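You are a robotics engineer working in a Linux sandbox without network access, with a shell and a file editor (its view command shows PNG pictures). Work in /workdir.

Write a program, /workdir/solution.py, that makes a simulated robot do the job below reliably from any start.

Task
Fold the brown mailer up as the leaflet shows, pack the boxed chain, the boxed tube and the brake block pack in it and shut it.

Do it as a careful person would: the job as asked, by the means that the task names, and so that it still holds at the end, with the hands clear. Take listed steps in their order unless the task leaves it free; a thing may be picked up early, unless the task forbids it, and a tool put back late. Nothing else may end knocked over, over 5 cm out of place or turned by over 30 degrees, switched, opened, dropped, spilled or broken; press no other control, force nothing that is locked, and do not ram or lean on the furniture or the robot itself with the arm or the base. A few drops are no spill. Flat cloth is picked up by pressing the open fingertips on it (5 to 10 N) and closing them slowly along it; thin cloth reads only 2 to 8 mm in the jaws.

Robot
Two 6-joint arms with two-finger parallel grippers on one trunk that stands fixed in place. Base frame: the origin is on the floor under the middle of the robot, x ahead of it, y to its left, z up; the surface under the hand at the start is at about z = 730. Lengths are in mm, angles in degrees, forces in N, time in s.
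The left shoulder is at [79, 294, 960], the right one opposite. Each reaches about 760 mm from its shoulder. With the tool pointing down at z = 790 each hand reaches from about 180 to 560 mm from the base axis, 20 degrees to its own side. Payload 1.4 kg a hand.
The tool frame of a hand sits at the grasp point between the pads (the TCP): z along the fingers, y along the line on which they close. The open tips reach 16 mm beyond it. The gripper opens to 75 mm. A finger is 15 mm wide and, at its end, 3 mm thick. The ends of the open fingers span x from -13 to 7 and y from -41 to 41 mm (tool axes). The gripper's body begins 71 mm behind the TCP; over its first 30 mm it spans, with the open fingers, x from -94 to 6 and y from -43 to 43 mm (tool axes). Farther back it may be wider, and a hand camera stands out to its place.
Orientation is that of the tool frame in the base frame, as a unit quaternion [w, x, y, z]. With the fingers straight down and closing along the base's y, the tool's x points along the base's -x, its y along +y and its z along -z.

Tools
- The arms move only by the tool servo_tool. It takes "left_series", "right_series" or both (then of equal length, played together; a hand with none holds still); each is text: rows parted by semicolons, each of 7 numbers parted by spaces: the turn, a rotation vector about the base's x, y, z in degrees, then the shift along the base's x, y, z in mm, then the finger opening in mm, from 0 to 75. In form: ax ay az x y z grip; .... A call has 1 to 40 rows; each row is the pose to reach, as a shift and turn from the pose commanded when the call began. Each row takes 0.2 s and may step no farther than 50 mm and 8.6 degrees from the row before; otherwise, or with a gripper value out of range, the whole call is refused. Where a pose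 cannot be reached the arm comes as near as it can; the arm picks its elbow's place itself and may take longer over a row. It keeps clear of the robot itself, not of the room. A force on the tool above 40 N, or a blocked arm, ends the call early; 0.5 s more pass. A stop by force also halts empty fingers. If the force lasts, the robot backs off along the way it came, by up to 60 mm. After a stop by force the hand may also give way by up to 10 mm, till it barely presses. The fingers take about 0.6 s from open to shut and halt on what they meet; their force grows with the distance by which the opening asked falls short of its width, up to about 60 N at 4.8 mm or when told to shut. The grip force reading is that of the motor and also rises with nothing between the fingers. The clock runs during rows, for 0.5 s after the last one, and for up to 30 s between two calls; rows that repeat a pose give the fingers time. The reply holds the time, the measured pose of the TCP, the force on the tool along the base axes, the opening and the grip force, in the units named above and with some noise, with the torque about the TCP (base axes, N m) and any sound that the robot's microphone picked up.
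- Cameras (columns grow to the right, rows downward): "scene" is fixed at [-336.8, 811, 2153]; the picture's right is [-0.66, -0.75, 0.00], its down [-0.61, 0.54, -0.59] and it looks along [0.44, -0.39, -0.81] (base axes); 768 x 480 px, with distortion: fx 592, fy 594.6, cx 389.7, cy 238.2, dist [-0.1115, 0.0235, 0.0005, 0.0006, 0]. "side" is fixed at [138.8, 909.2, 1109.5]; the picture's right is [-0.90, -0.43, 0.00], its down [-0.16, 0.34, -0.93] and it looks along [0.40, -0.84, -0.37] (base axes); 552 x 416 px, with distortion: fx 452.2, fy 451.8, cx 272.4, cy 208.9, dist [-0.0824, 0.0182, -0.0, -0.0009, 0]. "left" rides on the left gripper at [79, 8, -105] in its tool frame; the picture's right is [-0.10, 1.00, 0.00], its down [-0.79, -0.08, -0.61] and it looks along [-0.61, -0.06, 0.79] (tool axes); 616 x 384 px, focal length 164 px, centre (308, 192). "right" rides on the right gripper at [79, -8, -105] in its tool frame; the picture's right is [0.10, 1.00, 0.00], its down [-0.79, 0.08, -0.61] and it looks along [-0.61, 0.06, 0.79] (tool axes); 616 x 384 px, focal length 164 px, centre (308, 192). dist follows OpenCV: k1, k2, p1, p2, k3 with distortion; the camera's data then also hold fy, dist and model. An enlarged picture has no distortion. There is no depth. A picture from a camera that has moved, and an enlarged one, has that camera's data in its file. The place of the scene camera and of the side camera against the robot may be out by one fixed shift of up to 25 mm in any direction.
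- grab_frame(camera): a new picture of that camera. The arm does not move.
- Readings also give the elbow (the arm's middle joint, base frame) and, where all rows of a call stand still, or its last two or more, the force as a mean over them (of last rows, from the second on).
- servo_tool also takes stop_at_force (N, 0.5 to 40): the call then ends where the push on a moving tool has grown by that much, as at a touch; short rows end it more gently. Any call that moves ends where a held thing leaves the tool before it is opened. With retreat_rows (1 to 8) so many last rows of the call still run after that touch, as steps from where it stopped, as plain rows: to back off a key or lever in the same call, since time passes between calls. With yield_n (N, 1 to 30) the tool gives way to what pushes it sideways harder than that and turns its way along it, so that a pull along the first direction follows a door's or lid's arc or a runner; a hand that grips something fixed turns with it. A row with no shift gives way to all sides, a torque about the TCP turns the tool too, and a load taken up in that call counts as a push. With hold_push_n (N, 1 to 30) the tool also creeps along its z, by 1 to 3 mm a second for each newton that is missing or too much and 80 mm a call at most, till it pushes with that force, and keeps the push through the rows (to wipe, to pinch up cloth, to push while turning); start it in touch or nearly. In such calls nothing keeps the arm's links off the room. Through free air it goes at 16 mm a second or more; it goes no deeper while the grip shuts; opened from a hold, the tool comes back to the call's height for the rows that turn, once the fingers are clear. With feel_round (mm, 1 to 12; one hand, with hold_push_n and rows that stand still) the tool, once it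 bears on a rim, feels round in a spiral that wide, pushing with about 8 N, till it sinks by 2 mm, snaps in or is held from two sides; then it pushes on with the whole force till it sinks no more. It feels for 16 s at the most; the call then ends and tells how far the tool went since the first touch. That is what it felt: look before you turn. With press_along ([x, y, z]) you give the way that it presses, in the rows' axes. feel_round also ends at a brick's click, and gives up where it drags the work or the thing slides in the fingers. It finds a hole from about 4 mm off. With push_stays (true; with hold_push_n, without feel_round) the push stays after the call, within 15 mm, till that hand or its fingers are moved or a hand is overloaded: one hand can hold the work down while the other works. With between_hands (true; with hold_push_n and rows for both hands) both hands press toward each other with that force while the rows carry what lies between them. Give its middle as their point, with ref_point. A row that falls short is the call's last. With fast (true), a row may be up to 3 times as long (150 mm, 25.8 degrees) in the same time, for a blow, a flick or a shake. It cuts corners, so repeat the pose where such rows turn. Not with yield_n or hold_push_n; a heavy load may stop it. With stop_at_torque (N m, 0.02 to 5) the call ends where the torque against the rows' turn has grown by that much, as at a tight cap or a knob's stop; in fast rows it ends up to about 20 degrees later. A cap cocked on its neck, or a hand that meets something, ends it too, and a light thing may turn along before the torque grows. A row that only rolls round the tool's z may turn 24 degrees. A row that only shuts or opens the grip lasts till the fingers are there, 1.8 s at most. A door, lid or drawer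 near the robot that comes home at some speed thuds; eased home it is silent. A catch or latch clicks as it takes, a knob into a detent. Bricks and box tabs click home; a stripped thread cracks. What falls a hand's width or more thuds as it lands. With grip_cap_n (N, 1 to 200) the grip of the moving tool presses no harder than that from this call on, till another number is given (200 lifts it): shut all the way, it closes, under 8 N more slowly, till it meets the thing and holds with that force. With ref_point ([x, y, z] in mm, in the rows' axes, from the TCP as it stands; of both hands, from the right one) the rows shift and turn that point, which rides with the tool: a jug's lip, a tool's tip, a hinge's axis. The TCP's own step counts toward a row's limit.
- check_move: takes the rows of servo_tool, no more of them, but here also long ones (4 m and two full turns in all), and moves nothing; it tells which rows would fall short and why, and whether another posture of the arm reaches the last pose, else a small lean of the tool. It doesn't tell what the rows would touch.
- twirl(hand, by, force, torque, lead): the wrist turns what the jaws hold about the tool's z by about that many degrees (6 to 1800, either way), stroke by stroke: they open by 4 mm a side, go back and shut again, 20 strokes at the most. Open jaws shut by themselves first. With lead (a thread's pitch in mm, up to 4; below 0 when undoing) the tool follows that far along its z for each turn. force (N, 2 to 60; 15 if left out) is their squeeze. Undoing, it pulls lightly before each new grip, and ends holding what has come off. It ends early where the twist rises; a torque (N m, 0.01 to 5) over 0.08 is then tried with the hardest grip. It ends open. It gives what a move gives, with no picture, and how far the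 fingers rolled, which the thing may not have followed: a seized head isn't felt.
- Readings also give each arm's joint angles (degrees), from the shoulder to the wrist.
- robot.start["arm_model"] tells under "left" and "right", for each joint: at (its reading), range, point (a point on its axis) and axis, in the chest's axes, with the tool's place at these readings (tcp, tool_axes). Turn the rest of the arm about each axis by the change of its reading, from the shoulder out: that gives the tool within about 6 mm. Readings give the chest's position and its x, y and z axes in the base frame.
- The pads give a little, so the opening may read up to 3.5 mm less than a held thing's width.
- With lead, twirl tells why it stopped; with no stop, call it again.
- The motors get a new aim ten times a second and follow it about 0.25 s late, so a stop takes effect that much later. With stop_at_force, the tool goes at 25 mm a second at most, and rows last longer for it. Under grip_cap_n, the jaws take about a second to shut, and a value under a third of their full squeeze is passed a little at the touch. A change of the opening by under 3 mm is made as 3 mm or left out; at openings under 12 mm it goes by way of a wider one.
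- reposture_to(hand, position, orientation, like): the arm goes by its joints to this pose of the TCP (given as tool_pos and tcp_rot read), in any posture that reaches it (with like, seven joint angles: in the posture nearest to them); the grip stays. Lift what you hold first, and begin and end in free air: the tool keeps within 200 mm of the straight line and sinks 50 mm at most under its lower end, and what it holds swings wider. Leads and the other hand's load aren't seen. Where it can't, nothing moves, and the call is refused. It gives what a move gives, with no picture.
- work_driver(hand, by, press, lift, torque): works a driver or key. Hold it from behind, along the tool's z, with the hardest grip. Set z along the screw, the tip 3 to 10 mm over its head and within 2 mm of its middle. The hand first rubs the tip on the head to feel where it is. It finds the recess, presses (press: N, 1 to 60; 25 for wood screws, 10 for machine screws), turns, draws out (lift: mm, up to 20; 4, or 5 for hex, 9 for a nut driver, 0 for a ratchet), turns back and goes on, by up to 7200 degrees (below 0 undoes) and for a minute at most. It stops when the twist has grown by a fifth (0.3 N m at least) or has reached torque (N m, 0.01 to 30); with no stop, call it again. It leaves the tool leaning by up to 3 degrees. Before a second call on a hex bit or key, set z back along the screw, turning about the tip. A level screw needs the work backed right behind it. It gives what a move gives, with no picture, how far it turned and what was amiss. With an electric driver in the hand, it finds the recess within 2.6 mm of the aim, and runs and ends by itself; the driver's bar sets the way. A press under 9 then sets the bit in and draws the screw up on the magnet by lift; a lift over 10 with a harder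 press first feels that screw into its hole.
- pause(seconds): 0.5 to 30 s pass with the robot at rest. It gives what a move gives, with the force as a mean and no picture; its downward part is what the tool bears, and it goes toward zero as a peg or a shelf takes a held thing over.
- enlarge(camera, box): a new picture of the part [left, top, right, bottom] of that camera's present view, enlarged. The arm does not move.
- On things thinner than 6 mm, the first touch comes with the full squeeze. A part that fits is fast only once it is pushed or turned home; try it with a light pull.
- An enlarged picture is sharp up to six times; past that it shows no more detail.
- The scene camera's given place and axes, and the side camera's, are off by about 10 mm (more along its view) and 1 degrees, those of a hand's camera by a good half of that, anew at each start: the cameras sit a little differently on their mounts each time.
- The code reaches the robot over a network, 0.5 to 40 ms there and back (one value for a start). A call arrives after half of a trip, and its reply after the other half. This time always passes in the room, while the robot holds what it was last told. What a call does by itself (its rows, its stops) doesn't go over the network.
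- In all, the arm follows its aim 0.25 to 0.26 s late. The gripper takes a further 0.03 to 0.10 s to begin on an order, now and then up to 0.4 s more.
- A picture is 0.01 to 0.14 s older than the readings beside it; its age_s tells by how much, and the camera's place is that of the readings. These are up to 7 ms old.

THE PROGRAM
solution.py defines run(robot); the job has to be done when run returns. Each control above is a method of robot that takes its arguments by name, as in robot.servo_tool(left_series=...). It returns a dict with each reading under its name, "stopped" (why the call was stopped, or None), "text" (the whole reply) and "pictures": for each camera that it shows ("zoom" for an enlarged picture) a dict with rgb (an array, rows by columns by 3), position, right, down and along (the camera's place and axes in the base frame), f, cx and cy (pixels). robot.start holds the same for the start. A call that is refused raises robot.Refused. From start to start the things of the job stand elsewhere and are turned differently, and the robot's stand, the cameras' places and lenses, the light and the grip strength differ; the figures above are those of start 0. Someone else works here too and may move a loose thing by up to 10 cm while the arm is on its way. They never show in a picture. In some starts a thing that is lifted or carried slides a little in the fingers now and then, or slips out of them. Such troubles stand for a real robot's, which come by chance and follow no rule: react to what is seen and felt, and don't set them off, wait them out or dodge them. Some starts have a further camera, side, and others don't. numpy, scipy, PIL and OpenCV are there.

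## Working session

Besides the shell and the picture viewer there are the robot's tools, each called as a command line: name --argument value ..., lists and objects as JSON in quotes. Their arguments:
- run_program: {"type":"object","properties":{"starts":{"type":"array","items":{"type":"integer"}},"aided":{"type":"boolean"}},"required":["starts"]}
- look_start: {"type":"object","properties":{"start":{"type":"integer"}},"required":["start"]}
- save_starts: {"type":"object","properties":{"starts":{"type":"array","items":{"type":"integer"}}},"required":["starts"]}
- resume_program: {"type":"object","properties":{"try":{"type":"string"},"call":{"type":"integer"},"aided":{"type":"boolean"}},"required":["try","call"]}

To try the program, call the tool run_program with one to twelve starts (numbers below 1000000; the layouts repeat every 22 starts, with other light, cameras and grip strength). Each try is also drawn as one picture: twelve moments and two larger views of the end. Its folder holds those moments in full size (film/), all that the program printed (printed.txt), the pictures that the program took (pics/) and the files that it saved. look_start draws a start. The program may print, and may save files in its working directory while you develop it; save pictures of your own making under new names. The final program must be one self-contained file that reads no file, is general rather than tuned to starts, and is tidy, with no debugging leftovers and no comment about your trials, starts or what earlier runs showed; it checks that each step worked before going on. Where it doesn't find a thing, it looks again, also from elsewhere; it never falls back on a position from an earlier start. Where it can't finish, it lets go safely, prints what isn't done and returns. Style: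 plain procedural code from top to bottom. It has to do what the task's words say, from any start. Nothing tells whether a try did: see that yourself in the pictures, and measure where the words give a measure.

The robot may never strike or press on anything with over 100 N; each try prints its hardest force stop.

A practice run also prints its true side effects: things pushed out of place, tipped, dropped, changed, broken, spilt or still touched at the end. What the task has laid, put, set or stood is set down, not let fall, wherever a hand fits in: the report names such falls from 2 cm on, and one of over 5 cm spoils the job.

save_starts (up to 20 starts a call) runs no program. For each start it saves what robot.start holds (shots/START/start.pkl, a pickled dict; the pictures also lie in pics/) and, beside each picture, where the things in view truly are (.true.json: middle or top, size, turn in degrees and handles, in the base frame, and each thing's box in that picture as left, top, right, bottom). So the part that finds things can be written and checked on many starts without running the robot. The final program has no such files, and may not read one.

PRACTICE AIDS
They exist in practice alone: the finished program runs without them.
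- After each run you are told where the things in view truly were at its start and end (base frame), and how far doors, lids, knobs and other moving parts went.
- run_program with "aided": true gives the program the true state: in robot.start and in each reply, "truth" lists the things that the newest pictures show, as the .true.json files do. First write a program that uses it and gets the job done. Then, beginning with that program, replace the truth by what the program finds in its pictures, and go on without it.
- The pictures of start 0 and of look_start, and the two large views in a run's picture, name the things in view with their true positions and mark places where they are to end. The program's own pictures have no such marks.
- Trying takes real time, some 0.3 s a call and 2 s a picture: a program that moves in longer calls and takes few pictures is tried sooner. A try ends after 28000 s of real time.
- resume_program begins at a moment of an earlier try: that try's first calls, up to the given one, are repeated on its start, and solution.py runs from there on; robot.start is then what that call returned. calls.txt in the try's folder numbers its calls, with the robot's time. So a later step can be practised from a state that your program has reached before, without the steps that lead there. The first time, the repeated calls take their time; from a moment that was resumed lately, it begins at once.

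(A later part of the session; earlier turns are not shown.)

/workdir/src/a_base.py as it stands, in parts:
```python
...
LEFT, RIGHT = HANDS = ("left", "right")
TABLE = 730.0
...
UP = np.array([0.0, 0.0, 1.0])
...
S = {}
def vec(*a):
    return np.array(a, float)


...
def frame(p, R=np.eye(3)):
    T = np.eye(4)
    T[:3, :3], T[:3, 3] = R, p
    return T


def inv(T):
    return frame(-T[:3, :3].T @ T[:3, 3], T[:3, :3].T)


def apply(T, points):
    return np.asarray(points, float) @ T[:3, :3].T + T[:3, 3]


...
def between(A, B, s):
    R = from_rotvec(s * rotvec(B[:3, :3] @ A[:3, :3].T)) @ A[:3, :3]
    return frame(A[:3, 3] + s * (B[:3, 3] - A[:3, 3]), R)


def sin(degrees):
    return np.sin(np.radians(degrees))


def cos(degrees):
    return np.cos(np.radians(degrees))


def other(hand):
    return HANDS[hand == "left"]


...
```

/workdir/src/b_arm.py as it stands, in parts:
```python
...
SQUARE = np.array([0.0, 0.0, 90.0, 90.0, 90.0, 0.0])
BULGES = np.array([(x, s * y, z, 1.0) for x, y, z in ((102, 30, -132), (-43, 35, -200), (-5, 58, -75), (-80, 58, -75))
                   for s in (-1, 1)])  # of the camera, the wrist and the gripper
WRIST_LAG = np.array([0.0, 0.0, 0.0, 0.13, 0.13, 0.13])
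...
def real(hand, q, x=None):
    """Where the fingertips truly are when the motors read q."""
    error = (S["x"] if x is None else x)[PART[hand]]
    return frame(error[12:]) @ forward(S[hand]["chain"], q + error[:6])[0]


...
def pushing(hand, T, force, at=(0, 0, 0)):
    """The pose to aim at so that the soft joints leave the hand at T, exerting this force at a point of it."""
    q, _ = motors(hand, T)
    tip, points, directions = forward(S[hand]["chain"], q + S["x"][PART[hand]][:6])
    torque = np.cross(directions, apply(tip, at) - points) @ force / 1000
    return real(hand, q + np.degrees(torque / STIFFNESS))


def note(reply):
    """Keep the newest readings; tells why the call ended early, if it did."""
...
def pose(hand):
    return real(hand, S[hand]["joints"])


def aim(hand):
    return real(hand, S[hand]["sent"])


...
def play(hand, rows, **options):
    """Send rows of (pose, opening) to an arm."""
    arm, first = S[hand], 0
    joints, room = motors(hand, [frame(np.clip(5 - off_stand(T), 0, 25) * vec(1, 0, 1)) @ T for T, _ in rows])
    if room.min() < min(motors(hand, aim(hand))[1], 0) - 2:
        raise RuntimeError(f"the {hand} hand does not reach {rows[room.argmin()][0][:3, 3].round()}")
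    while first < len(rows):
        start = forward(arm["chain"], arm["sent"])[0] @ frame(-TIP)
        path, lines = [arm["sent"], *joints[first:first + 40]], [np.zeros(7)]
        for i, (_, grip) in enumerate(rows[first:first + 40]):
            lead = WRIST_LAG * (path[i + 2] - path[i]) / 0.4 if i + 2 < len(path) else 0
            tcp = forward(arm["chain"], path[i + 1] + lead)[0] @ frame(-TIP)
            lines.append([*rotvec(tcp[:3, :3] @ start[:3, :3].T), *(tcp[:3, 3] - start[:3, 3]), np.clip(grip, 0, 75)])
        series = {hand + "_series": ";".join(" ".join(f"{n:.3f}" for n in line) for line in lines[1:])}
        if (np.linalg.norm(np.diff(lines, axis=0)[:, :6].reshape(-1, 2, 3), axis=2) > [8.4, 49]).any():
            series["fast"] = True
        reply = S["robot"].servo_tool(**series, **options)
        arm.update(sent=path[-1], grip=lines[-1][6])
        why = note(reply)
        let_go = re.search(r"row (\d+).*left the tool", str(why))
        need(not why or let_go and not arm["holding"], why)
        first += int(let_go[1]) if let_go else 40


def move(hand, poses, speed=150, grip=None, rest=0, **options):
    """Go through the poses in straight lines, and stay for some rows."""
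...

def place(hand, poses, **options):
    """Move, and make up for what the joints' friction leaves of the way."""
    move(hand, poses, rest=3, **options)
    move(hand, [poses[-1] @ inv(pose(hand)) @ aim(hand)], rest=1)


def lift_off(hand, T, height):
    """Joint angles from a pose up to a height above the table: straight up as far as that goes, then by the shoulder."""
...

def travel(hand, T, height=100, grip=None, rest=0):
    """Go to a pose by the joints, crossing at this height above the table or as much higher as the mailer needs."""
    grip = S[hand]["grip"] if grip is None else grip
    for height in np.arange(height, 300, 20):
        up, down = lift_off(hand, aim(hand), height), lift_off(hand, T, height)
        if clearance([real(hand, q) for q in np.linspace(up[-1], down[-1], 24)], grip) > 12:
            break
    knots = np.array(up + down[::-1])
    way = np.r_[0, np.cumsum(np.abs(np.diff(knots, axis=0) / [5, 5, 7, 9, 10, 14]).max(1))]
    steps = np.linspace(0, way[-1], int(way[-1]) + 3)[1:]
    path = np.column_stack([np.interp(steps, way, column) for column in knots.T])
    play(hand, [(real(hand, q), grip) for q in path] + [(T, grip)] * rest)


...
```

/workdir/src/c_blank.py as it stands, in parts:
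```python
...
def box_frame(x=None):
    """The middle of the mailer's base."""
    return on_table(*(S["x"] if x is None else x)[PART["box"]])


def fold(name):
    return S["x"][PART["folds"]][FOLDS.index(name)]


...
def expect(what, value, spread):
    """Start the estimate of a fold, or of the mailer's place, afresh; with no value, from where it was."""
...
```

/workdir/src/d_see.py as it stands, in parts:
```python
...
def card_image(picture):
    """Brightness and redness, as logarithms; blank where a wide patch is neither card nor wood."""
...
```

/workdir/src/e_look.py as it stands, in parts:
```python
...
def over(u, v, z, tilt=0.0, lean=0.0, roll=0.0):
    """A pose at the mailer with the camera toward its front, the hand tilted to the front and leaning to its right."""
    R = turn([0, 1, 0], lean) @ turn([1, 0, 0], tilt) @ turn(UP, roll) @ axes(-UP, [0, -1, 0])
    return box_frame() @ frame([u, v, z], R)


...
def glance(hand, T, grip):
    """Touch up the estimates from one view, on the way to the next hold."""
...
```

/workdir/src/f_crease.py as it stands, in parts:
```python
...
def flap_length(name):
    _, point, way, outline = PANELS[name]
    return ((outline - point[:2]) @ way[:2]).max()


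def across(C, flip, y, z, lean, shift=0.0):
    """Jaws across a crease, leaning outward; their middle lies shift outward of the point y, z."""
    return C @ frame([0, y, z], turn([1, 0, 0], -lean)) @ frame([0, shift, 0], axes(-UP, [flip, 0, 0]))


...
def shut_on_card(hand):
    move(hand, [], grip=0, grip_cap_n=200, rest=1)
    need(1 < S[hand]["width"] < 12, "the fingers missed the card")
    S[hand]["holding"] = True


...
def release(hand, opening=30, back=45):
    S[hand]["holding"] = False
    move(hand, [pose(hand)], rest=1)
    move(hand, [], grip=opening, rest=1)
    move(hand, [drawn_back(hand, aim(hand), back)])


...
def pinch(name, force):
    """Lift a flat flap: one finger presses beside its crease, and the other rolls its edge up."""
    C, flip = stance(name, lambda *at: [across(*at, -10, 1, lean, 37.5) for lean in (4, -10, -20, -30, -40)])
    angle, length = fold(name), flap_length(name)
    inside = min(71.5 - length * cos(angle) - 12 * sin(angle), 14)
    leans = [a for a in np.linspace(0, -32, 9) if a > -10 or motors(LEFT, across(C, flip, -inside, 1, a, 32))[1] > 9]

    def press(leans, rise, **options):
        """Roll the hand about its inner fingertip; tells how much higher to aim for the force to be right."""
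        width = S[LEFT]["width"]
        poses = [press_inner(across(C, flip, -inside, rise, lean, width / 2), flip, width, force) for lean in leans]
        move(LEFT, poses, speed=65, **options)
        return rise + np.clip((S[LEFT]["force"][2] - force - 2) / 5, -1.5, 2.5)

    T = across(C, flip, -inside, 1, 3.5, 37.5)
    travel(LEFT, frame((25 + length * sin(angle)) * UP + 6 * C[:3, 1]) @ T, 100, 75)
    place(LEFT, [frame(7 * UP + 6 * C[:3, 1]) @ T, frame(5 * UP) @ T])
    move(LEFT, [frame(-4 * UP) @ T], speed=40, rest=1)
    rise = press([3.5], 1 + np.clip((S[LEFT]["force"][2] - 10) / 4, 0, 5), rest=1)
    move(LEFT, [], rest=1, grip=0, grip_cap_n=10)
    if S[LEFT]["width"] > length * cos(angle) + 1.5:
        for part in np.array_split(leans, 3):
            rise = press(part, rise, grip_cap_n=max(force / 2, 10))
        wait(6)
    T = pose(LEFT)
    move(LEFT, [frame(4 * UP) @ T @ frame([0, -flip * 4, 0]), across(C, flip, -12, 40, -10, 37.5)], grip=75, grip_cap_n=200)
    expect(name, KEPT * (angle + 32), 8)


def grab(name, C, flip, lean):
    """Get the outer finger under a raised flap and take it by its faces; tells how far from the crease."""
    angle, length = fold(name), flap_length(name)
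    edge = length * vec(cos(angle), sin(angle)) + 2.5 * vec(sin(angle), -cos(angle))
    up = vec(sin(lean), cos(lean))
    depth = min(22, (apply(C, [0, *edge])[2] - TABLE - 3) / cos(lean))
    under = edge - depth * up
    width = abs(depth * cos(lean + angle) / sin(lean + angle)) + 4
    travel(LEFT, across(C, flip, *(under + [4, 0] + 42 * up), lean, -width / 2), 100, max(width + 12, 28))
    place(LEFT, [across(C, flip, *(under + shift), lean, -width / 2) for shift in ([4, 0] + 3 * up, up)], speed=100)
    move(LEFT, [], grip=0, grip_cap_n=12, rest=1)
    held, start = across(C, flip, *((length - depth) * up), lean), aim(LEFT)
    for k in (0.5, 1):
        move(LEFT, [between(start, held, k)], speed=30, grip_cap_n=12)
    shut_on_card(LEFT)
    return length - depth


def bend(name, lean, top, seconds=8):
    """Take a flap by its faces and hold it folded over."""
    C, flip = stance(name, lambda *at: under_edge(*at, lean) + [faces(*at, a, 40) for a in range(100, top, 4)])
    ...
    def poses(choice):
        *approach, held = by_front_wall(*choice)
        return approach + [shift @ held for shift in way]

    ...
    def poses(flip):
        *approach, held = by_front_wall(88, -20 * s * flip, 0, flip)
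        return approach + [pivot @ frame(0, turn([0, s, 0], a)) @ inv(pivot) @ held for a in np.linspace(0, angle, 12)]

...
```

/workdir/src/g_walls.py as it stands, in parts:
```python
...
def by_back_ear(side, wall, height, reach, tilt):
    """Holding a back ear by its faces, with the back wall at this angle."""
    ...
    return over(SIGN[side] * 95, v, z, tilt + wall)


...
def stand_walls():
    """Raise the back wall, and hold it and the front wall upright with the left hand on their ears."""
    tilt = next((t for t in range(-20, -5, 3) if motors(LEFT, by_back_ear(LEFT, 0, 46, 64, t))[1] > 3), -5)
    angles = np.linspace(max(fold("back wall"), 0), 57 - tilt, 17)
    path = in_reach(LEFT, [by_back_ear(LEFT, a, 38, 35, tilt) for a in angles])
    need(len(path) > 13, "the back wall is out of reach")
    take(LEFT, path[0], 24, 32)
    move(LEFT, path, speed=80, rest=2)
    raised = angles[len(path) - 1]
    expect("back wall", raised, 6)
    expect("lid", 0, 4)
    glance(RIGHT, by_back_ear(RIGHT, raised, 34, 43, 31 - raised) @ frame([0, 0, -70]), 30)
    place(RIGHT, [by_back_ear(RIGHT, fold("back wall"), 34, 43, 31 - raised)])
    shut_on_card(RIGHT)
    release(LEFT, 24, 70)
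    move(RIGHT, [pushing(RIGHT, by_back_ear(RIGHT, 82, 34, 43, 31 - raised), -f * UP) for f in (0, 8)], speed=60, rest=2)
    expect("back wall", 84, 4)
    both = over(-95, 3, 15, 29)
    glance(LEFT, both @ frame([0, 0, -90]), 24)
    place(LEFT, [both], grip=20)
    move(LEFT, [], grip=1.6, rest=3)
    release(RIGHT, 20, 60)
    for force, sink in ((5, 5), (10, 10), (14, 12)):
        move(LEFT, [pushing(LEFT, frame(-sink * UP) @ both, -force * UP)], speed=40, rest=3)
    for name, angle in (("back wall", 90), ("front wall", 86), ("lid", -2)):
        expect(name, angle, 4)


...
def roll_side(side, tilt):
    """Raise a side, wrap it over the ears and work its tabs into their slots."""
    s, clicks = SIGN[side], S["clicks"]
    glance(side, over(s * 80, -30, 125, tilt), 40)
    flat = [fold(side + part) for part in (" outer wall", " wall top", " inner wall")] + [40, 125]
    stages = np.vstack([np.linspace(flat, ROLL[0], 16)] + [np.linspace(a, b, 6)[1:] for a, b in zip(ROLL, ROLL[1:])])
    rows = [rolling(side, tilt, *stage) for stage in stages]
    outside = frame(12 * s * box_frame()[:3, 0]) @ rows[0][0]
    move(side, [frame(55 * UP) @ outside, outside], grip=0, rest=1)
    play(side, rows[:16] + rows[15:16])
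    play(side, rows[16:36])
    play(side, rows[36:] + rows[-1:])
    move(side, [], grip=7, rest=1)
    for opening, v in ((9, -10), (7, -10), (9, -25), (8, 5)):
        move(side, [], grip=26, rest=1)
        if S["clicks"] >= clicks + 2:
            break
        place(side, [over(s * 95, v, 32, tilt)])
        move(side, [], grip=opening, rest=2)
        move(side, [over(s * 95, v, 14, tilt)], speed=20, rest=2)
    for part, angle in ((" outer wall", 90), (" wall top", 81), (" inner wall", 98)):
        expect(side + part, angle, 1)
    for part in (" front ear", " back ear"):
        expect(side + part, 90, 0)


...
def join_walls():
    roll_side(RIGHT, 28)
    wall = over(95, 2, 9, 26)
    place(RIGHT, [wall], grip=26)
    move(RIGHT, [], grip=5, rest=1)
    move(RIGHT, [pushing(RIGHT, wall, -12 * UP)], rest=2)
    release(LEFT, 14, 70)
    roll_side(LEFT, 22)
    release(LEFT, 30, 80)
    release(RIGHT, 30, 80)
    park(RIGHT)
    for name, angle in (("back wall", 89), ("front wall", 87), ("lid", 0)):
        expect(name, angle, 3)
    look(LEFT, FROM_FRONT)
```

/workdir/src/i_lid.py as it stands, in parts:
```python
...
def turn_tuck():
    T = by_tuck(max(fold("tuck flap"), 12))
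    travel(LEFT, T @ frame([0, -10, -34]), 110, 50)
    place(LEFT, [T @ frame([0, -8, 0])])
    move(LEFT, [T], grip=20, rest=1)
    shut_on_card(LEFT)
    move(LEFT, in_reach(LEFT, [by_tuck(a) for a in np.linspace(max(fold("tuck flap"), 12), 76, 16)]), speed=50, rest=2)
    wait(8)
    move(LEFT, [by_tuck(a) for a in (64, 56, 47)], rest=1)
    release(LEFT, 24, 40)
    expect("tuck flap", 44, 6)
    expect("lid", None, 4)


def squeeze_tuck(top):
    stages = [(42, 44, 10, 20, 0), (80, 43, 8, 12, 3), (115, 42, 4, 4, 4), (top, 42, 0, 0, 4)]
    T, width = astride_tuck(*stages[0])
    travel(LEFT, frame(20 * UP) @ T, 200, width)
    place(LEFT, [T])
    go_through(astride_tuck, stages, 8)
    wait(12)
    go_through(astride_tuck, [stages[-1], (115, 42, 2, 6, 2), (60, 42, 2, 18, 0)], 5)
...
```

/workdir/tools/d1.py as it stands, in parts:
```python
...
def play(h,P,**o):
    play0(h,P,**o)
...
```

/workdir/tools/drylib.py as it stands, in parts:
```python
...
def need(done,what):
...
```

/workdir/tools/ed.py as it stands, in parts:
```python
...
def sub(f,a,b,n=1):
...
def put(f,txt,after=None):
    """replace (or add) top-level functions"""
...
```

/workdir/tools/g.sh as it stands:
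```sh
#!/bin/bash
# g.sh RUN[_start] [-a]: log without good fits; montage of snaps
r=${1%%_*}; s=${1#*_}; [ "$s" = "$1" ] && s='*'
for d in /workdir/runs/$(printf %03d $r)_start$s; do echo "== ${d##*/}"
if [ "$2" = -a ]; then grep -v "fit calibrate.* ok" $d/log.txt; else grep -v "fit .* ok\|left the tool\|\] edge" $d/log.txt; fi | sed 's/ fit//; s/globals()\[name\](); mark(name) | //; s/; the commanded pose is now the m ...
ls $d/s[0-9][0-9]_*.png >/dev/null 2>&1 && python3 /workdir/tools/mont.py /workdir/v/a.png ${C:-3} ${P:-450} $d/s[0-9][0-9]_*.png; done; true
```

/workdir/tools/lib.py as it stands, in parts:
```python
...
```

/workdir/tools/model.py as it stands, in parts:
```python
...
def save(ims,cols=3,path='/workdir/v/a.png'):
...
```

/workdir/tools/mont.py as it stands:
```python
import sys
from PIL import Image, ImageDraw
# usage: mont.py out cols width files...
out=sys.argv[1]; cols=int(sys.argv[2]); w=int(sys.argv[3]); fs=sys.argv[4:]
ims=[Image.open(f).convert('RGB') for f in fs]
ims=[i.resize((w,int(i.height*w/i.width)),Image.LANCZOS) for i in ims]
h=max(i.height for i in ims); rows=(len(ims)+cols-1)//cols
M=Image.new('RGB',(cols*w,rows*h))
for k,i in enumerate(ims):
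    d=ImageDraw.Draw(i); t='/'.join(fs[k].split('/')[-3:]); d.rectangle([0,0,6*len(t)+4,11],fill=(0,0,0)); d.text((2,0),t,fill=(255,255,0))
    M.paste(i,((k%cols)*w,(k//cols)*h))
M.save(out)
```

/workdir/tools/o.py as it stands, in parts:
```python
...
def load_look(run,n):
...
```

```bash
cd /workdir && cat src/h_pack.py; cat tools/drylib.py | head -80
```

```text
# ---------------------------------------------------------------- packing with the right hand
# A carton's frame sits in the middle of its underside, with x along its length.
CHAIN, TUBE, BRAKES = "boxed chain", "boxed tube", "brake block pack"
CARTONS = {CHAIN: vec(88, 52, 20), TUBE: vec(92, 44, 32), BRAKES: vec(74, 36, 18)}
BOARD = 9.0
ROUND = np.array([cos(np.arange(0, 360, 6)), sin(np.arange(0, 360, 6))])


def corners(T, size):
    return apply(T, np.array(list(product((-0.5, 0.5), (-0.5, 0.5), (0, 1)))) * size)


def over_table(picture, patch):
    """Where over the table a patch of a picture lies."""
    C = camera(picture)
    ray = C[:3, :3] @ vec(*((patch.min(0) + patch.max(0)) / 2 - [picture["cx"], picture["cy"]]), picture["f"])
    return (C[:3, 3] + ray * (TABLE + 20 - C[2, 3]) / min(ray[2], -0.01))[:2]


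def patches(picture, name):
    """The outlines of the largest patches of a carton's colour."""
    r, g, b = np.moveaxis(np.log(cv2.blur(picture["rgb"].astype(np.float32), (3, 3)) + 15), 2, 0)
    tint = {CHAIN: (g - b) * (r - g < 0.5), TUBE: b - r, BRAKES: (r - g) * (r - g > g - b)}[name]
    tint = tint - max(np.percentile(tint, 60), 0.12)

    def solid(mask):
        closed = cv2.morphologyEx(np.uint8(mask), cv2.MORPH_CLOSE, np.ones((5, 5)))
        return cv2.morphologyEx(closed, cv2.MORPH_OPEN, np.ones((3, 3)))

    count, labels = cv2.connectedComponents(solid(tint > 0.24))
    vivid = np.flatnonzero(np.bincount(labels[tint > 0.42], minlength=count)[1:] > 60) + 1
    cores = [solid((labels == i) & (tint > 0.33 * np.percentile(tint[labels == i], 90))) for i in vivid]
    hulls = sorted((cv2.convexHull(cv2.findNonZero(core))[:, 0] for core in cores if core.any()), key=cv2.contourArea)
    return [hull for hull in hulls if (np.abs(over_table(picture, hull) - [480, -80]) < [340, 480]).all()][-2:]


def fit_carton(picture, patch, T, size, spread):
    """Shift and turn a carton, within these spreads, till its outline fits a patch; tells what share is amiss."""
    C, extent = camera(picture), (patch @ ROUND).max(0) + 1

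    def moved(z):
        return T @ frame((z * spread)[:3], from_rotvec((z * spread)[3:]))

    def overhang(z):
        return (project(picture, C, corners(moved(z), size)) @ ROUND).max(0) - extent

    def misses(z):
        miss = overhang(z) / 3
        return np.r_[np.where(miss > 0, np.sqrt(np.log1p(miss ** 2)), miss), z]

    fit = least_squares(misses, np.zeros(6), max_nfev=40)
    points = corners(moved(fit.x), size)
    pixels = project(picture, C, points)
    shown = ~hidden(points, C[:3, 3], panel_frames()) & (sample(np.float32(finger_shadow(picture, S["x"])), pixels) == 0)
    share = np.clip(0.75 * shown[(pixels @ ROUND).argmax(0)].mean(), 0.3, 1)
    return np.quantile(np.abs(overhang(fit.x)), share) / extent.mean(), fit.cost, moved(fit.x)


def support(picture, T, size):
    """The height of what a carton lies on: the mailer, the grey board or the table."""
    if (np.abs(apply(inv(box_frame()), T[:3, 3])[:2]) < [90, 57]).all():
        return TABLE + 2 * HALF_CARD
    ring = apply(T, np.c_[ROUND.T / np.abs(ROUND).max(0)[:, None] * (size[:2] / 2 + 7), np.zeros(ROUND.shape[1])])
    wood = brown_parts(picture).astype(np.float32)
    for patch in patches(picture, CHAIN) + patches(picture, BRAKES):
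        cv2.fillConvexPoly(wood, patch, 0)
    wood = sample(cv2.erode(wood, np.ones((7, 7))), project(picture, camera(picture), ring))
    return TABLE + BOARD * ((wood > 0.5).mean() < 0.2)


def spot_carton(picture, name):
    """Note where a carton lies, flat or on its side, if the picture shows it."""
    finds = []
    for patch in patches(picture, name):
        x, y = over_table(picture, patch)
        fits = [(*fit_carton(picture, patch, frame(6 * UP) @ on_table(x, y, yaw), size, vec(30, 30, 3, 0, 0, 60)), size)
                for size in (CARTONS[name], CARTONS[name][[0, 2, 1]]) for yaw in (0, 60, 120)]
        finds.append(min(fits, key=lambda fit: fit[1] * (1.6 if fit[3][2] > fit[3][1] else 1)))
    amiss, _, T, size = min(finds, key=lambda fit: fit[0], default=[1] * 4)
    if amiss > 0.13:
        return False
    T[2, 3] = support(picture, T, size)
    fits = [fit_carton(picture, patch, T, size, vec(10, 10, 0, 0, 0, 10)) for patch in patches(picture, name)]
    S[name] = min(fits, key=lambda fit: fit[1])[2], size
    return True


def look_for(name):
    """Find a carton: where it was last seen, or else wherever it may lie."""
    places = [(430, -240), (600, -150), (300, -280), (500, -400), (400, -30), box_frame()[:2, 3]]
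    for x, y in ([S[name][0][:2, 3]] if name in S else []) + places:
        tilt = np.interp(np.hypot(x - 60, y + 300), [300, 600], [0, 25])
        travel(RIGHT, facing(RIGHT, vec(x, y, TABLE), 290, tilt), 110, 75, rest=2)
        picture = photo(RIGHT)
        if name in [each for each in CARTONS if (each == name or each not in S) and spot_carton(picture, each)]:
            return
    raise RuntimeError(f"the {name} is not to be seen")


def hand_turn(tilt, lean):
    return turn([1, 0, 0], lean) @ turn([0, 1, 0], -tilt) @ DOWN


def best_hold(holds, opening, height):
    """The first of these poses that the hand reaches, also from above, and in which it is clear of the mailer."""
    holds = np.array(holds)
    room = np.minimum(motors(RIGHT, holds)[1], motors(RIGHT, frame(height * UP) @ holds)[1])
    need(room.max() > 3, "the place is out of reach")
    return max(holds[room > 3][:60], key=lambda T: min(clearance([frame(z * UP) @ T for z in (0, 7, 14, 21)], opening), 4))


def plan_grip(name):
    """A grip across a carton, tilted as the mailer will need it, that leans sideways no more than it must."""
    T, (_, width, height) = S[name]
    choices = sorted(product((0, 180), (28, 22, 34, 16, 40, 46, 8), range(-30, 31, 3), (0, -12, 12)),
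                     key=lambda c: abs(c[2]) + 0.3 * abs(c[1] - 28) + 0.3 * abs(c[3]))
    return best_hold([T @ frame([along, 0, max(height - 14, 4 + width / 2 * sin(abs(lean)), 6)], turn(UP, end) @ hand_turn(tilt, lean))
                      for end, tilt, lean, along in choices], width + 8, 40)


def lean_of(T):
    return np.degrees(np.arcsin(T[2, 1]))


def in_mailer(name):
    """A carton's corners in the mailer's frame."""
    return apply(inv(box_frame()), corners(*S[name]))


def inside(name):
    return (np.abs(in_mailer(name).mean(0)[:2]) < [90, 57]).all()


def pick(name):
    """Take a carton and lift it; tells where it sits in the hand."""
    for _ in range(4):
        before, G = S[name][0], plan_grip(name)
        travel(RIGHT, in_reach(RIGHT, [frame(z * UP) @ G for z in (40, 60, 80)])[-1], 85, 75, rest=2)
        if not spot_carton(photo(RIGHT), name):
            look_for(name)
        elif np.linalg.norm((S[name][0] - before)[:3, 3]) < 15:
            break
    (T, size), G = S[name], plan_grip(name)
    slant = sin(abs(lean_of(G)))
    opening = size[1] + (9 if inside(name) else 18)
    above = frame((opening - size[1]) / 2 * slant * UP) @ G
    move(RIGHT, [frame((aim(RIGHT) - G)[2, 3] * UP) @ G], grip=opening, rest=1)
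    place(RIGHT, [above], speed=80)
    move(RIGHT, [G], grip=0, grip_cap_n=14, rest=2)
    need(abs(S[RIGHT]["width"] - size[1]) < 7, f"the fingers missed the {name}")
    S[RIGHT]["holding"] = True
    held = inv(pose(RIGHT)) @ T
    held[1, 3] -= apply(held, [0, 0, size[2] / 2])[1]
    move(RIGHT, [frame(40 * UP) @ G], speed=60)
    return held


def slot(name, side):
    """How far from the mailer's middle a carton is to lie: the chain in the middle, the others beside it."""
    if name == CHAIN:
        return -3 * side
    s = side if name == TUBE else -side
    return s * min((min((s * in_mailer(CHAIN)[:, 0]).max(), 35) + 84) / 2, 79 - S[name][1][1] / 2)


def put(name, held, u):
    """Set a held carton down in the mailer, at this distance from its middle."""
    size = S[name][1]

    def setting(tilt, lean):
        R = hand_turn(tilt, lean)
        along = R @ held[:3, 0]
        T = frame(0, turn(UP, 90 - np.degrees(np.arctan(along[1] / along[0]))) @ R)
        points = corners(T @ held, size)
        return box_frame() @ frame(vec(u, 3, 2 * HALF_CARD) - [*points.mean(0)[:2], min(points[:, 2].min(), -4)]) @ T

    def plan():
        ways = sorted(product(range(18, 44, 2), range(-20, 21, 2)), key=lambda way: -(hand_turn(*way) @ held[:3, 2])[2])
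        return best_hold([setting(*way) for way in ways], size[1] + 6, 72)

    above = frame(72 * UP - 8 * box_frame()[:3, 1])
    travel(RIGHT, above @ plan(), 55, rest=2)
    picture = photo(RIGHT, [98, 50, 518, 312])
    loosen("box", (4, 4, 2))
    fit_mailer(picture)
    fits = [fit_carton(picture, patch, pose(RIGHT) @ held, size, vec(8, 1, 4, 5, 8, 2)) for patch in patches(picture, name)]
    need(fits and S[RIGHT]["width"] > size[1] - 7, f"the {name} has slipped out")
    held = inv(pose(RIGHT)) @ min(fits, key=lambda fit: fit[1])[2]
    T = plan()
    place(RIGHT, [above @ T, frame(8 * UP) @ T], speed=70)
    S[RIGHT]["holding"] = False
    move(RIGHT, [frame(-9 * UP) @ aim(RIGHT)], speed=30, rest=1)
    move(RIGHT, [T], grip=S[RIGHT]["width"] + 7, grip_cap_n=200, rest=2)
    S[name] = T @ held, size
    move(RIGHT, [frame(30 * UP) @ T, above @ T], speed=70)


def lies_well(name):
    """Whether a carton lies in the mailer, clear of where the lid's flaps come down."""
    points = in_mailer(name)
    return np.abs(points[:, 0]).max() < 82 and -51 < points[:, 1].min() < 20


def pack():
    park(LEFT)
    for name in CARTONS:
        if name not in S:
            look_for(name)
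    side = 1 if lean_of(plan_grip(TUBE)) > lean_of(plan_grip(BRAKES)) - 1 else -1
    for _ in range(10):
        name = next((name for name in CARTONS if not lies_well(name)), None)
        if not name:
            break
        try:
            put(name, pick(name), slot(name, side))
        except RuntimeError as trouble:
            print(f"{name}: {trouble}")
            back_off(RIGHT)
        picture = look(RIGHT, [(0, -5, 110, 28), (0, -30, 130, 30)], drift=(3, 3, 1))
        for each in CARTONS:
            if (each == name or inside(each)) and not spot_carton(picture, each):
                look_for(each)
    need(all(inside(name) for name in CARTONS), "not all cartons are in the mailer")
    park(RIGHT)
# dry run: perfect tracking, no pictures; ROOM collects min joint room per primitive
exec(open('/workdir/tools/lib.py').read())
exec(open('/workdir/tools/model.py').read().replace('def check(','def mcheck(').replace('def save(','def msave('))
ROOM={}; GAPS=False
def where():
    names=[f.name for f in traceback.extract_stack() if '/src/' in f.filename]
    return '>'.join([n for n in names if n not in ('run','main','play','move','<lambda>','work_fold','place','raise_flap','bring_to')][1:3])
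def play(h,P,**o):
    w=where(); q,room=motors(h,[T for T,_ in P]); ROOM[w]=min(ROOM.get(w,99),round(room.min())); DEV['rows']=DEV.get('rows',0)+len(P)+2.5
    if GAPS:
        cs=[mcheck({h:P[j],other(h):(aim(other(h)),S[other(h)]['grip'])}) for j in sorted(set(list(range(0,len(P),5))+[len(P)-1]))]
        ROOM['GAP '+w]=min(ROOM.get('GAP '+w,99),min(int(c.split('GAP')[1]) for c in cs)-18)
        if any('PLATE' in c for c in cs): ROOM['PLATE '+w]=0
    S[h].update(sent=q[-1],joints=q[-1],grip=P[-1][1],width=68 if o.get('grip_cap_n')==10 and 'pinch' in w else max(P[-1][1],2.2))
def fit_mailer(*a): return True
def photo(h,box=None): return dict(hand=h)
def scan_fold(*a): pass
def see_fingertips(h): return True
def need(done,what):
    if not done and "missed" not in what: raise RuntimeError(what)
def wait(t): DEV['rows']=DEV.get('rows',0)+5*t
EDGE_X=[x-38 for x in [240,353,165,335,270,270,220,265,208,235,235,230,230,268,200,240,240,255,205,185]]
def map_table(p): S['free']=np.full((len(MAP_X),len(MAP_Y)),99.)
def tight(n=6):
    r={k:v for k,v in ROOM.items() if v<n}; ROOM.clear(); return r
import builtins; print=builtins.print
```

```bash
cd /workdir && W=200 tools/g.sh 85 | grep -v "NOTE heard" | head -70
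```

```text
== 085_start18
[45 71s] MARK survey real 91 M405,272,28 
[148 317s] MARK crease_front real 531 M334,317,-88 BW=-0 FW=76 LFE=89 RFE=89
[218 506s] MARK crease_sides real 855 M331,317,-88 BW=-0 FW=78 LBE=90 LFE=88 LOW=30 LWT=1 RBE=93 RFE=89 ROW=31
[238 544s] MARK to_work_place real 907 M378,185,-54 BW=-0 FW=78 LBE=90 LFE=88 LOW=30 LWT=1 RBE=93 RFE=89 ROW=31
[253 569s] NOTE left hand out of reach, approached as far as the arm can row 1 (row 1: the arm would meet the robot's body; short by 13.0 mm and 6.0 degrees)
[253 569s] FAIL glance(LEFT, both @ frame([0, 0, -90]), 24) | move(hand, [T], grip=grip, rest=2) | play(hand, rows + [(A, grip)] * rest, **options) | need(not why or let_go and not arm["holding"], why
[253 569s] real time 957
== 085_start2
[45 70s] MARK survey real 90 M410,222,-29 
[79 142s] PRINT carrying the mailer: the fingers missed the card
[85 149s] look l FAILED 27/107:-0.24 36/145:-0.21 err-11,-36,-3 !FW77/53
[87 151s] look l FAILED 33/127:-0.29 97/142:-0.05 err-11,-36,-3 !FW77/53
[101 173s] look l FAILED 97/134:-0.01 97/133:-0.01 err-9,-4,-1 !FW53/66
[110 186s] PRINT front wall: the fingers missed the card
[145 252s] look l FAILED 83/135:-0.04 83/135:-0.04 err-7,1,-1 !FW79/72
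[171 323s] MARK crease_front real 527 M339,304,-86 BW=-0 FW=73 LFE=91 RFE=89
[254 542s] MARK crease_sides real 910 M340,317,-85 BW=-0 FW=72 LBE=93 LFE=90 LOW=31 RBE=93 RFE=88 ROW=31 RWT=1
[274 579s] MARK to_work_place real 959 M383,172,-57 BW=-0 FW=73 LBE=93 LFE=90 LOW=31 RBE=93 RFE=88 ROW=31 RWT=1
[289 605s] NOTE left hand out of reach, approached as far as the arm can row 1 (row 1: the arm would meet the robot's body; short by 14.0 mm and 9.0 degrees)
[289 605s] FAIL glance(LEFT, both @ frame([0, 0, -90]), 24) | move(hand, [T], grip=grip, rest=2) | play(hand, rows + [(A, grip)] * rest, **options) | need(not why or let_go and not arm["holding"], why
[289 605s] real time 1010
== 085_start3
[45 74s] MARK survey real 91 M404,-5,-103 
[106 210s] STOPPED place>keep stopped in row 4 (left hand): the force on the tool passed its limit at 40 N (the readings are from after the stop)
[106 210s] PRINT front wall: stopped in row 4 (left hand): the force on the tool passed its limit at 40 N (the readings are from after the stop)
[115 226s] STOPPED place>keep stopped in row 2 (left hand): the force on the tool passed its limit at 55 N (the readings are from after the stop)
[115 226s] PRINT front wall: stopped in row 2 (left hand): the force on the tool passed its limit at 55 N (the readings are from after the stop)
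[120 232s] STOPPED travel>keep stopped in row 2 (left hand): the arm was blocked (arm near the robot's body)
[120 232s] FAIL (name, most), 117), 2): | look(LEFT, views, {name: (before - 10, 112)}) | travel(hand, T, 100, grip, rest=2) | play(hand, [(real(hand, q), grip) for q in path] + [(T, grip)] * rest) | 
[120 232s] real time 305
== 085_start8
[45 73s] MARK survey real 91 M297,132,-70 
[188 388s] MARK crease_front real 634 M358,294,-92 BW=-0 FW=74 LFE=89 RFE=90
[258 576s] MARK crease_sides real 962 M358,295,-93 BW=-0 FW=77 LBE=90 LFE=88 LOW=30 LWT=1 RBE=93 RFE=89 RIW=1 ROW=31 RWT=1
[278 612s] MARK to_work_place real 1014 M405,146,-59 BW=-0 FW=77 LBE=90 LFE=88 LIW=1 LOW=30 LWT=1 RBE=93 RFE=89 ROW=30 RWT=1
[303 652s] MARK stand_walls real 1101 M409,147,-60 LBE=89 LFE=88 LIW=1 LOW=16 LWT=1 RBE=90 RFE=89 RIW=1 ROW=30 RWT=1
[365 754s] STOPPED roll_side>keep stopped in row 6 (left hand): the force on the tool passed its limit at 46 N (the readings are from after the stop)
[365 754s] FAIL mark(name) | roll_side(LEFT, 22) | move(side, [over(s * 95, v, 14, tilt)], speed=20, rest=2) | play(hand, rows + [(A, grip)] * rest, **options) | need(not why or let_go and not arm["ho
[365 754s] real time 1383
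```

```bash
cd /workdir && cp -r src old/src_ctx10 && cat > /tmp/e1.py <<'EOF'
exec(open('/workdir/tools/ed.py').read())
sub('b_arm','''BULGES = np.array([(x, s * y, z, 1.0) for x, y, z in ((102, 30, -132), (-43, 35, -200), (-5, 58, -75), (-80, 58, -75))
                   for s in (-1, 1)])  # of the camera, the wrist and the gripper''',
'''BULGES = np.array([(x, s * y, z, 1.0) for s in (-1, 1) for x, y, z in (  # of the camera, the wrist and the gripper
    (102, 30, -132), (-43, 35, -200), (-5, 58, -75), (-80, 58, -75), (6, 43, -117), (-94, 43, -117))])''')
sub('b_arm','''        reply = S["robot"].servo_tool(**series, **options)
        arm.update(sent=path[-1], grip=lines[-1][6])
        why = note(reply)
''','''        reply, partner = S["robot"].servo_tool(**series, **options), aim(other(hand))
        arm.update(sent=path[-1], grip=lines[-1][6])
        why = note(reply)
        if why and S[other(hand)]["holding"] and not arm["holding"]:  # a stop takes the push off both hands
            move(other(hand), [partner], rest=1)
''')
put('b_arm','''
def place(hand, poses, **options):
    """Move, and make up for what the joints' friction leaves of the way."""
    move(hand, poses, rest=3, **options)
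    if S[hand]["force"][2] < 14:
        move(hand, [poses[-1] @ inv(pose(hand)) @ aim(hand)], rest=1)
''')
sub('b_arm','def travel(hand, T, height=100, grip=None, rest=0):','def travel(hand, T, height=100, grip=None, rest=0, tries=3):')
sub('b_arm','''    play(hand, [(real(hand, q), grip) for q in path] + [(T, grip)] * rest)
''','''    try:
        play(hand, [(real(hand, q), grip) for q in path] + [(T, grip)] * rest)
    except RuntimeError as trouble:
        need(tries > 1 and "robot's body" in str(trouble), trouble)
        move(hand, [frame([25, 0, 20]) @ pose(hand)])
        travel(hand, T, min(height + 30, 280), grip, rest, tries - 1)
''')
put('f_crease','''
def grab(name, C, flip, lean):
    """Get the outer finger under a raised flap and take it by its faces; tells how far from the crease."""
    angle, length = fold(name), flap_length(name)
    edge = length * vec(cos(angle), sin(angle)) + 2.5 * vec(sin(angle), -cos(angle))
    up = vec(sin(lean), cos(lean))
    depth = min(22, (apply(C, [0, *edge])[2] - TABLE - 3.5) / cos(lean))
    under = edge - depth * up
    opening = max(abs(depth * cos(lean + angle) / sin(lean + angle)) + 12, 22)
    far, near, there = (across(C, flip, *(under + [out, 0] + back * up), lean, -opening / 2)
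                        for out, back in ((7, 42), (7, 3), (1, 1)))
    travel(LEFT, far, 100, opening)
    place(LEFT, [near, there], speed=100)
    move(LEFT, [], grip=0, grip_cap_n=14, rest=1)
    held, start = across(C, flip, *((length - depth) * up), lean), aim(LEFT)
    for k, squeeze in ((0.5, 14), (0.9, 25), (1, 55)):
        move(LEFT, [between(start, held, k)], speed=30, grip_cap_n=squeeze)
    shut_on_card(LEFT)
    return length - depth
''')
sub('f_crease','inside = min(71.5 - length','inside = min(69 - length')
sub('f_crease','T = across(C, flip, -inside, 1, 3.5, 37.5)','T = across(C, flip, -inside, 1, 4.5, 37.5)')
sub('f_crease','rise = press([3.5], 1','rise = press([4.5], 1')
sub('f_crease','grip_cap_n=max(force / 2, 10))','grip_cap_n=max(force / 1.8, 10))')
sub('g_walls','''    release(LEFT, 24, 70)
    move(RIGHT, [pushing(RIGHT, by_back_ear(RIGHT, 82, 34, 43, 31 - raised), -f * UP) for f in (0, 8)], speed=60, rest=2)
    expect("back wall", 84, 4)
    both = over(-95, 3, 15, 29)
    glance(LEFT, both @ frame([0, 0, -90]), 24)
    place(LEFT, [both], grip=20)
    move(LEFT, [], grip=1.6, rest=3)
    release(RIGHT, 20, 60)
    for force, sink in ((5, 5), (10, 10), (14, 12)):
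        move(LEFT, [pushing(LEFT, frame(-sink * UP) @ both, -force * UP)], speed=40, rest=3)
''','''    release(LEFT, 24, 40)
    move(LEFT, [over(-95, -10, 100, 40), over(-95, -18, 100, 24)])
    move(RIGHT, [pushing(RIGHT, by_back_ear(RIGHT, 88, 34, 43, 31 - raised), -f * UP) for f in (0, 8)], speed=60, rest=2)
    expect("back wall", 88, 4)
    glance(LEFT, aim(LEFT), 24)
    place(LEFT, [over(-95, 1, 22, 33)], grip=20)
    move(LEFT, [], grip=1.6, rest=3)
    S[LEFT]["holding"] = True
    move(LEFT, [pushing(LEFT, over(-95, 10, 6, 27), box_frame()[:3, :3] @ [0, 5, -12])], speed=25, rest=3)
    move(LEFT, [pushing(LEFT, pose(LEFT), -12 * UP)], rest=2)
    release(RIGHT, 20, 60)
''')
sub('g_walls','''    move(side, [], grip=7, rest=1)
    for opening, v in ((9, -10), (7, -10), (9, -25), (8, 5)):
        move(side, [], grip=26, rest=1)
        if S["clicks"] >= clicks + 2:
            break
        place(side, [over(s * 95, v, 32, tilt)])
        move(side, [], grip=opening, rest=2)
        move(side, [over(s * 95, v, 14, tilt)], speed=20, rest=2)
''','''    move(side, [], grip=7, rest=1)
    for squeeze, v in ((10, -10), (14, -10), (18, -22), (14, 2), (0, 0)):
        move(side, [], grip=26, grip_cap_n=200, rest=1)
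        if S["clicks"] >= clicks + 2 or not squeeze:
            break
        place(side, [over(s * 95, v, 36, tilt)])
        move(side, [], grip=0, grip_cap_n=squeeze, rest=1)
        with contextlib.suppress(RuntimeError):
            move(side, [over(s * 95, v, 14, tilt)], speed=20, rest=1)
''')
sub('g_walls','''    move(RIGHT, [], grip=5, rest=1)
''','''    move(RIGHT, [], grip=5, rest=1)
    S[RIGHT]["holding"] = True
''')
EOF
python3 /tmp/e1.py && (timeout 500 python3 tools/d1.py 0 1 2 3 8 11 14 18); python3 tools/o.py 85_2 75 101 103 133; W=200 tools/g.sh 85_2 -a | sed -n 1,30p
```

```text
0 927 {}
1 950 {}
2 924 {}
3 936 {}
8 979 {}
11 983 {}
14 946 {}
18 951 {}
== 085_start2
[5 6s] survey l ok 19/97:-0.42 81/105:0.25 err5,-7,-2
[45 70s] MARK survey real 90 M410,222,-29 
[45 70s] edge 175.0 [ 0.4 -0.2  1.  -0.8  0.2  3.3  9.9  2.6 -7.3 -0.1 -0.6  0.2 -0.3  1.2  2.8] [ 0.8  0.3  0.2  0.5  2.5 -0.1 -4.2  4.6  0.1 -0.5 -0.5  0.8  0.2 -1.2 -0.4]
[47 73s] look l ok 103/136:0.28 err-2,-2,0
[60 101s] look l ok 80/102:0.29 err-2,-2,0 FW=19
[60 101s] look l ok 104/134:0.17 104/134:0.17 err-2,-2,0 FW=15
[75 135s] look l ok 75/95:0.29 err-3,-3,-1 FW=70
[75 135s] look l ok 104/148:0.11 104/148:0.11 err-3,-4,-1 FW=77 !FW77/67
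[79 142s] PRINT carrying the mailer: the fingers missed the card
[85 149s] look l FAILED 27/107:-0.24 36/145:-0.21 err-11,-36,-3 !FW77/53
[87 151s] look l FAILED 33/127:-0.29 97/142:-0.05 err-11,-36,-3 !FW77/53
[89 155s] look l ok 106/139:0.24 err0,-2,0 FW=53
[101 173s] look l FAILED 97/134:-0.01 97/133:-0.01 err-9,-4,-1 !FW53/66
[103 176s] look l ok 109/150:0.07 96/143:0.18 err-2,-1,0 FW=51 !FW51/66
[110 186s] PRINT front wall: the fingers missed the card
[116 193s] look l ok 22/101:-0.41 63/85:0.25 err-2,-2,0
[118 196s] look l ok 83/110:0.26 err-1,-1,0 FW=49
[118 196s] look l ok 100/134:0.16 100/134:0.17 err-2,-1,0 FW=53
[133 233s] look l ok 69/93:0.14 70/93:0.25 err-2,0,0 FW=69
[133 233s] look l ok 82/134:0.06 23/136:-0.29 err-2,0,0 FW=79 !FW79/72
[145 252s] look l FAILED 83/135:-0.04 83/135:-0.04 err-7,1,-1 !FW79/72
[147 254s] look l ok 100/154:0.07 111/168:-0.02 err-3,-2,0 !FW79/72
[159 288s] look l ok 87/131:0.19 err-3,-2,0 LFE=89 !FW79/73
[159 288s] look l ok 94/142:0.17 94/142:0.17 err-3,-2,0 LFE=93 !FW79/73
[171 323s] look l ok 96/139:0.21 err-3,-2,0 RFE=89 !FW79/73
[171 323s] look l ok 103/148:0.21 err-4,-2,0 RFE=87 !FW79/73
[171 323s] MARK crease_front real 527 M339,304,-86 BW=-0 FW=73 LFE=91 RFE=89
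[183 351s] look l ok 85/119:0.11 85/119:0.11 err-4,-1,0 LBE=24 LOW=34 LLW=4 !FW79/73
[183 351s] look l ok 100/137:0.17 err-4,-1,0 LWT=3 LIW=2 !FW79/73
```

View /workdir/v/a.png

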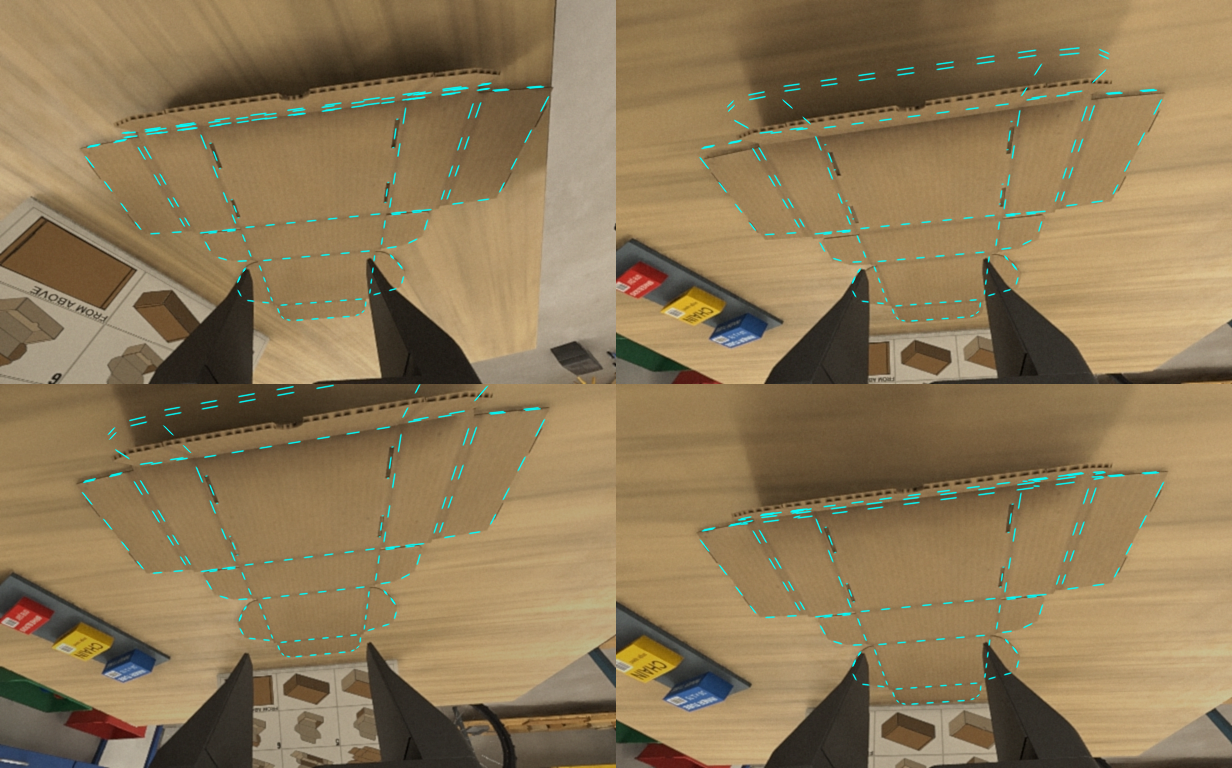

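```bash
cd /workdir && cat > /tmp/z.py <<'EOF'
__name__='x'
exec(open('/workdir/tools/o.py').read())
ims=[]
for run,n in (('85_2',103),('85_8',270),('85_18',148)):
    p,k=load_look(run,n); im=card_image(p)
    a=p['rgb'][:190,60:560]; r=np.clip(np.nan_to_num(im[:190,60:560,1])*220,0,255).astype(np.uint8)
    ims.append(np.hstack([a,np.dstack([r]*3)]))
Image.fromarray(cv2.resize(np.vstack(ims),None,fx=1.4,fy=1.4)).save('/workdir/v/a.png')
EOF
python3 /tmp/z.py; ls runs/08[0-5]*/look*.pkl | wc -l; ls -d runs/08*
```

```text
454
runs/080_start1
runs/080_start18
runs/080_start3
runs/080_start8
runs/081_start3
runs/082_start3
runs/083_start0
runs/083_start18
runs/083_start3
runs/083_start8
runs/084_start3
runs/085_start18
runs/085_start2
runs/085_start3
runs/085_start8
```

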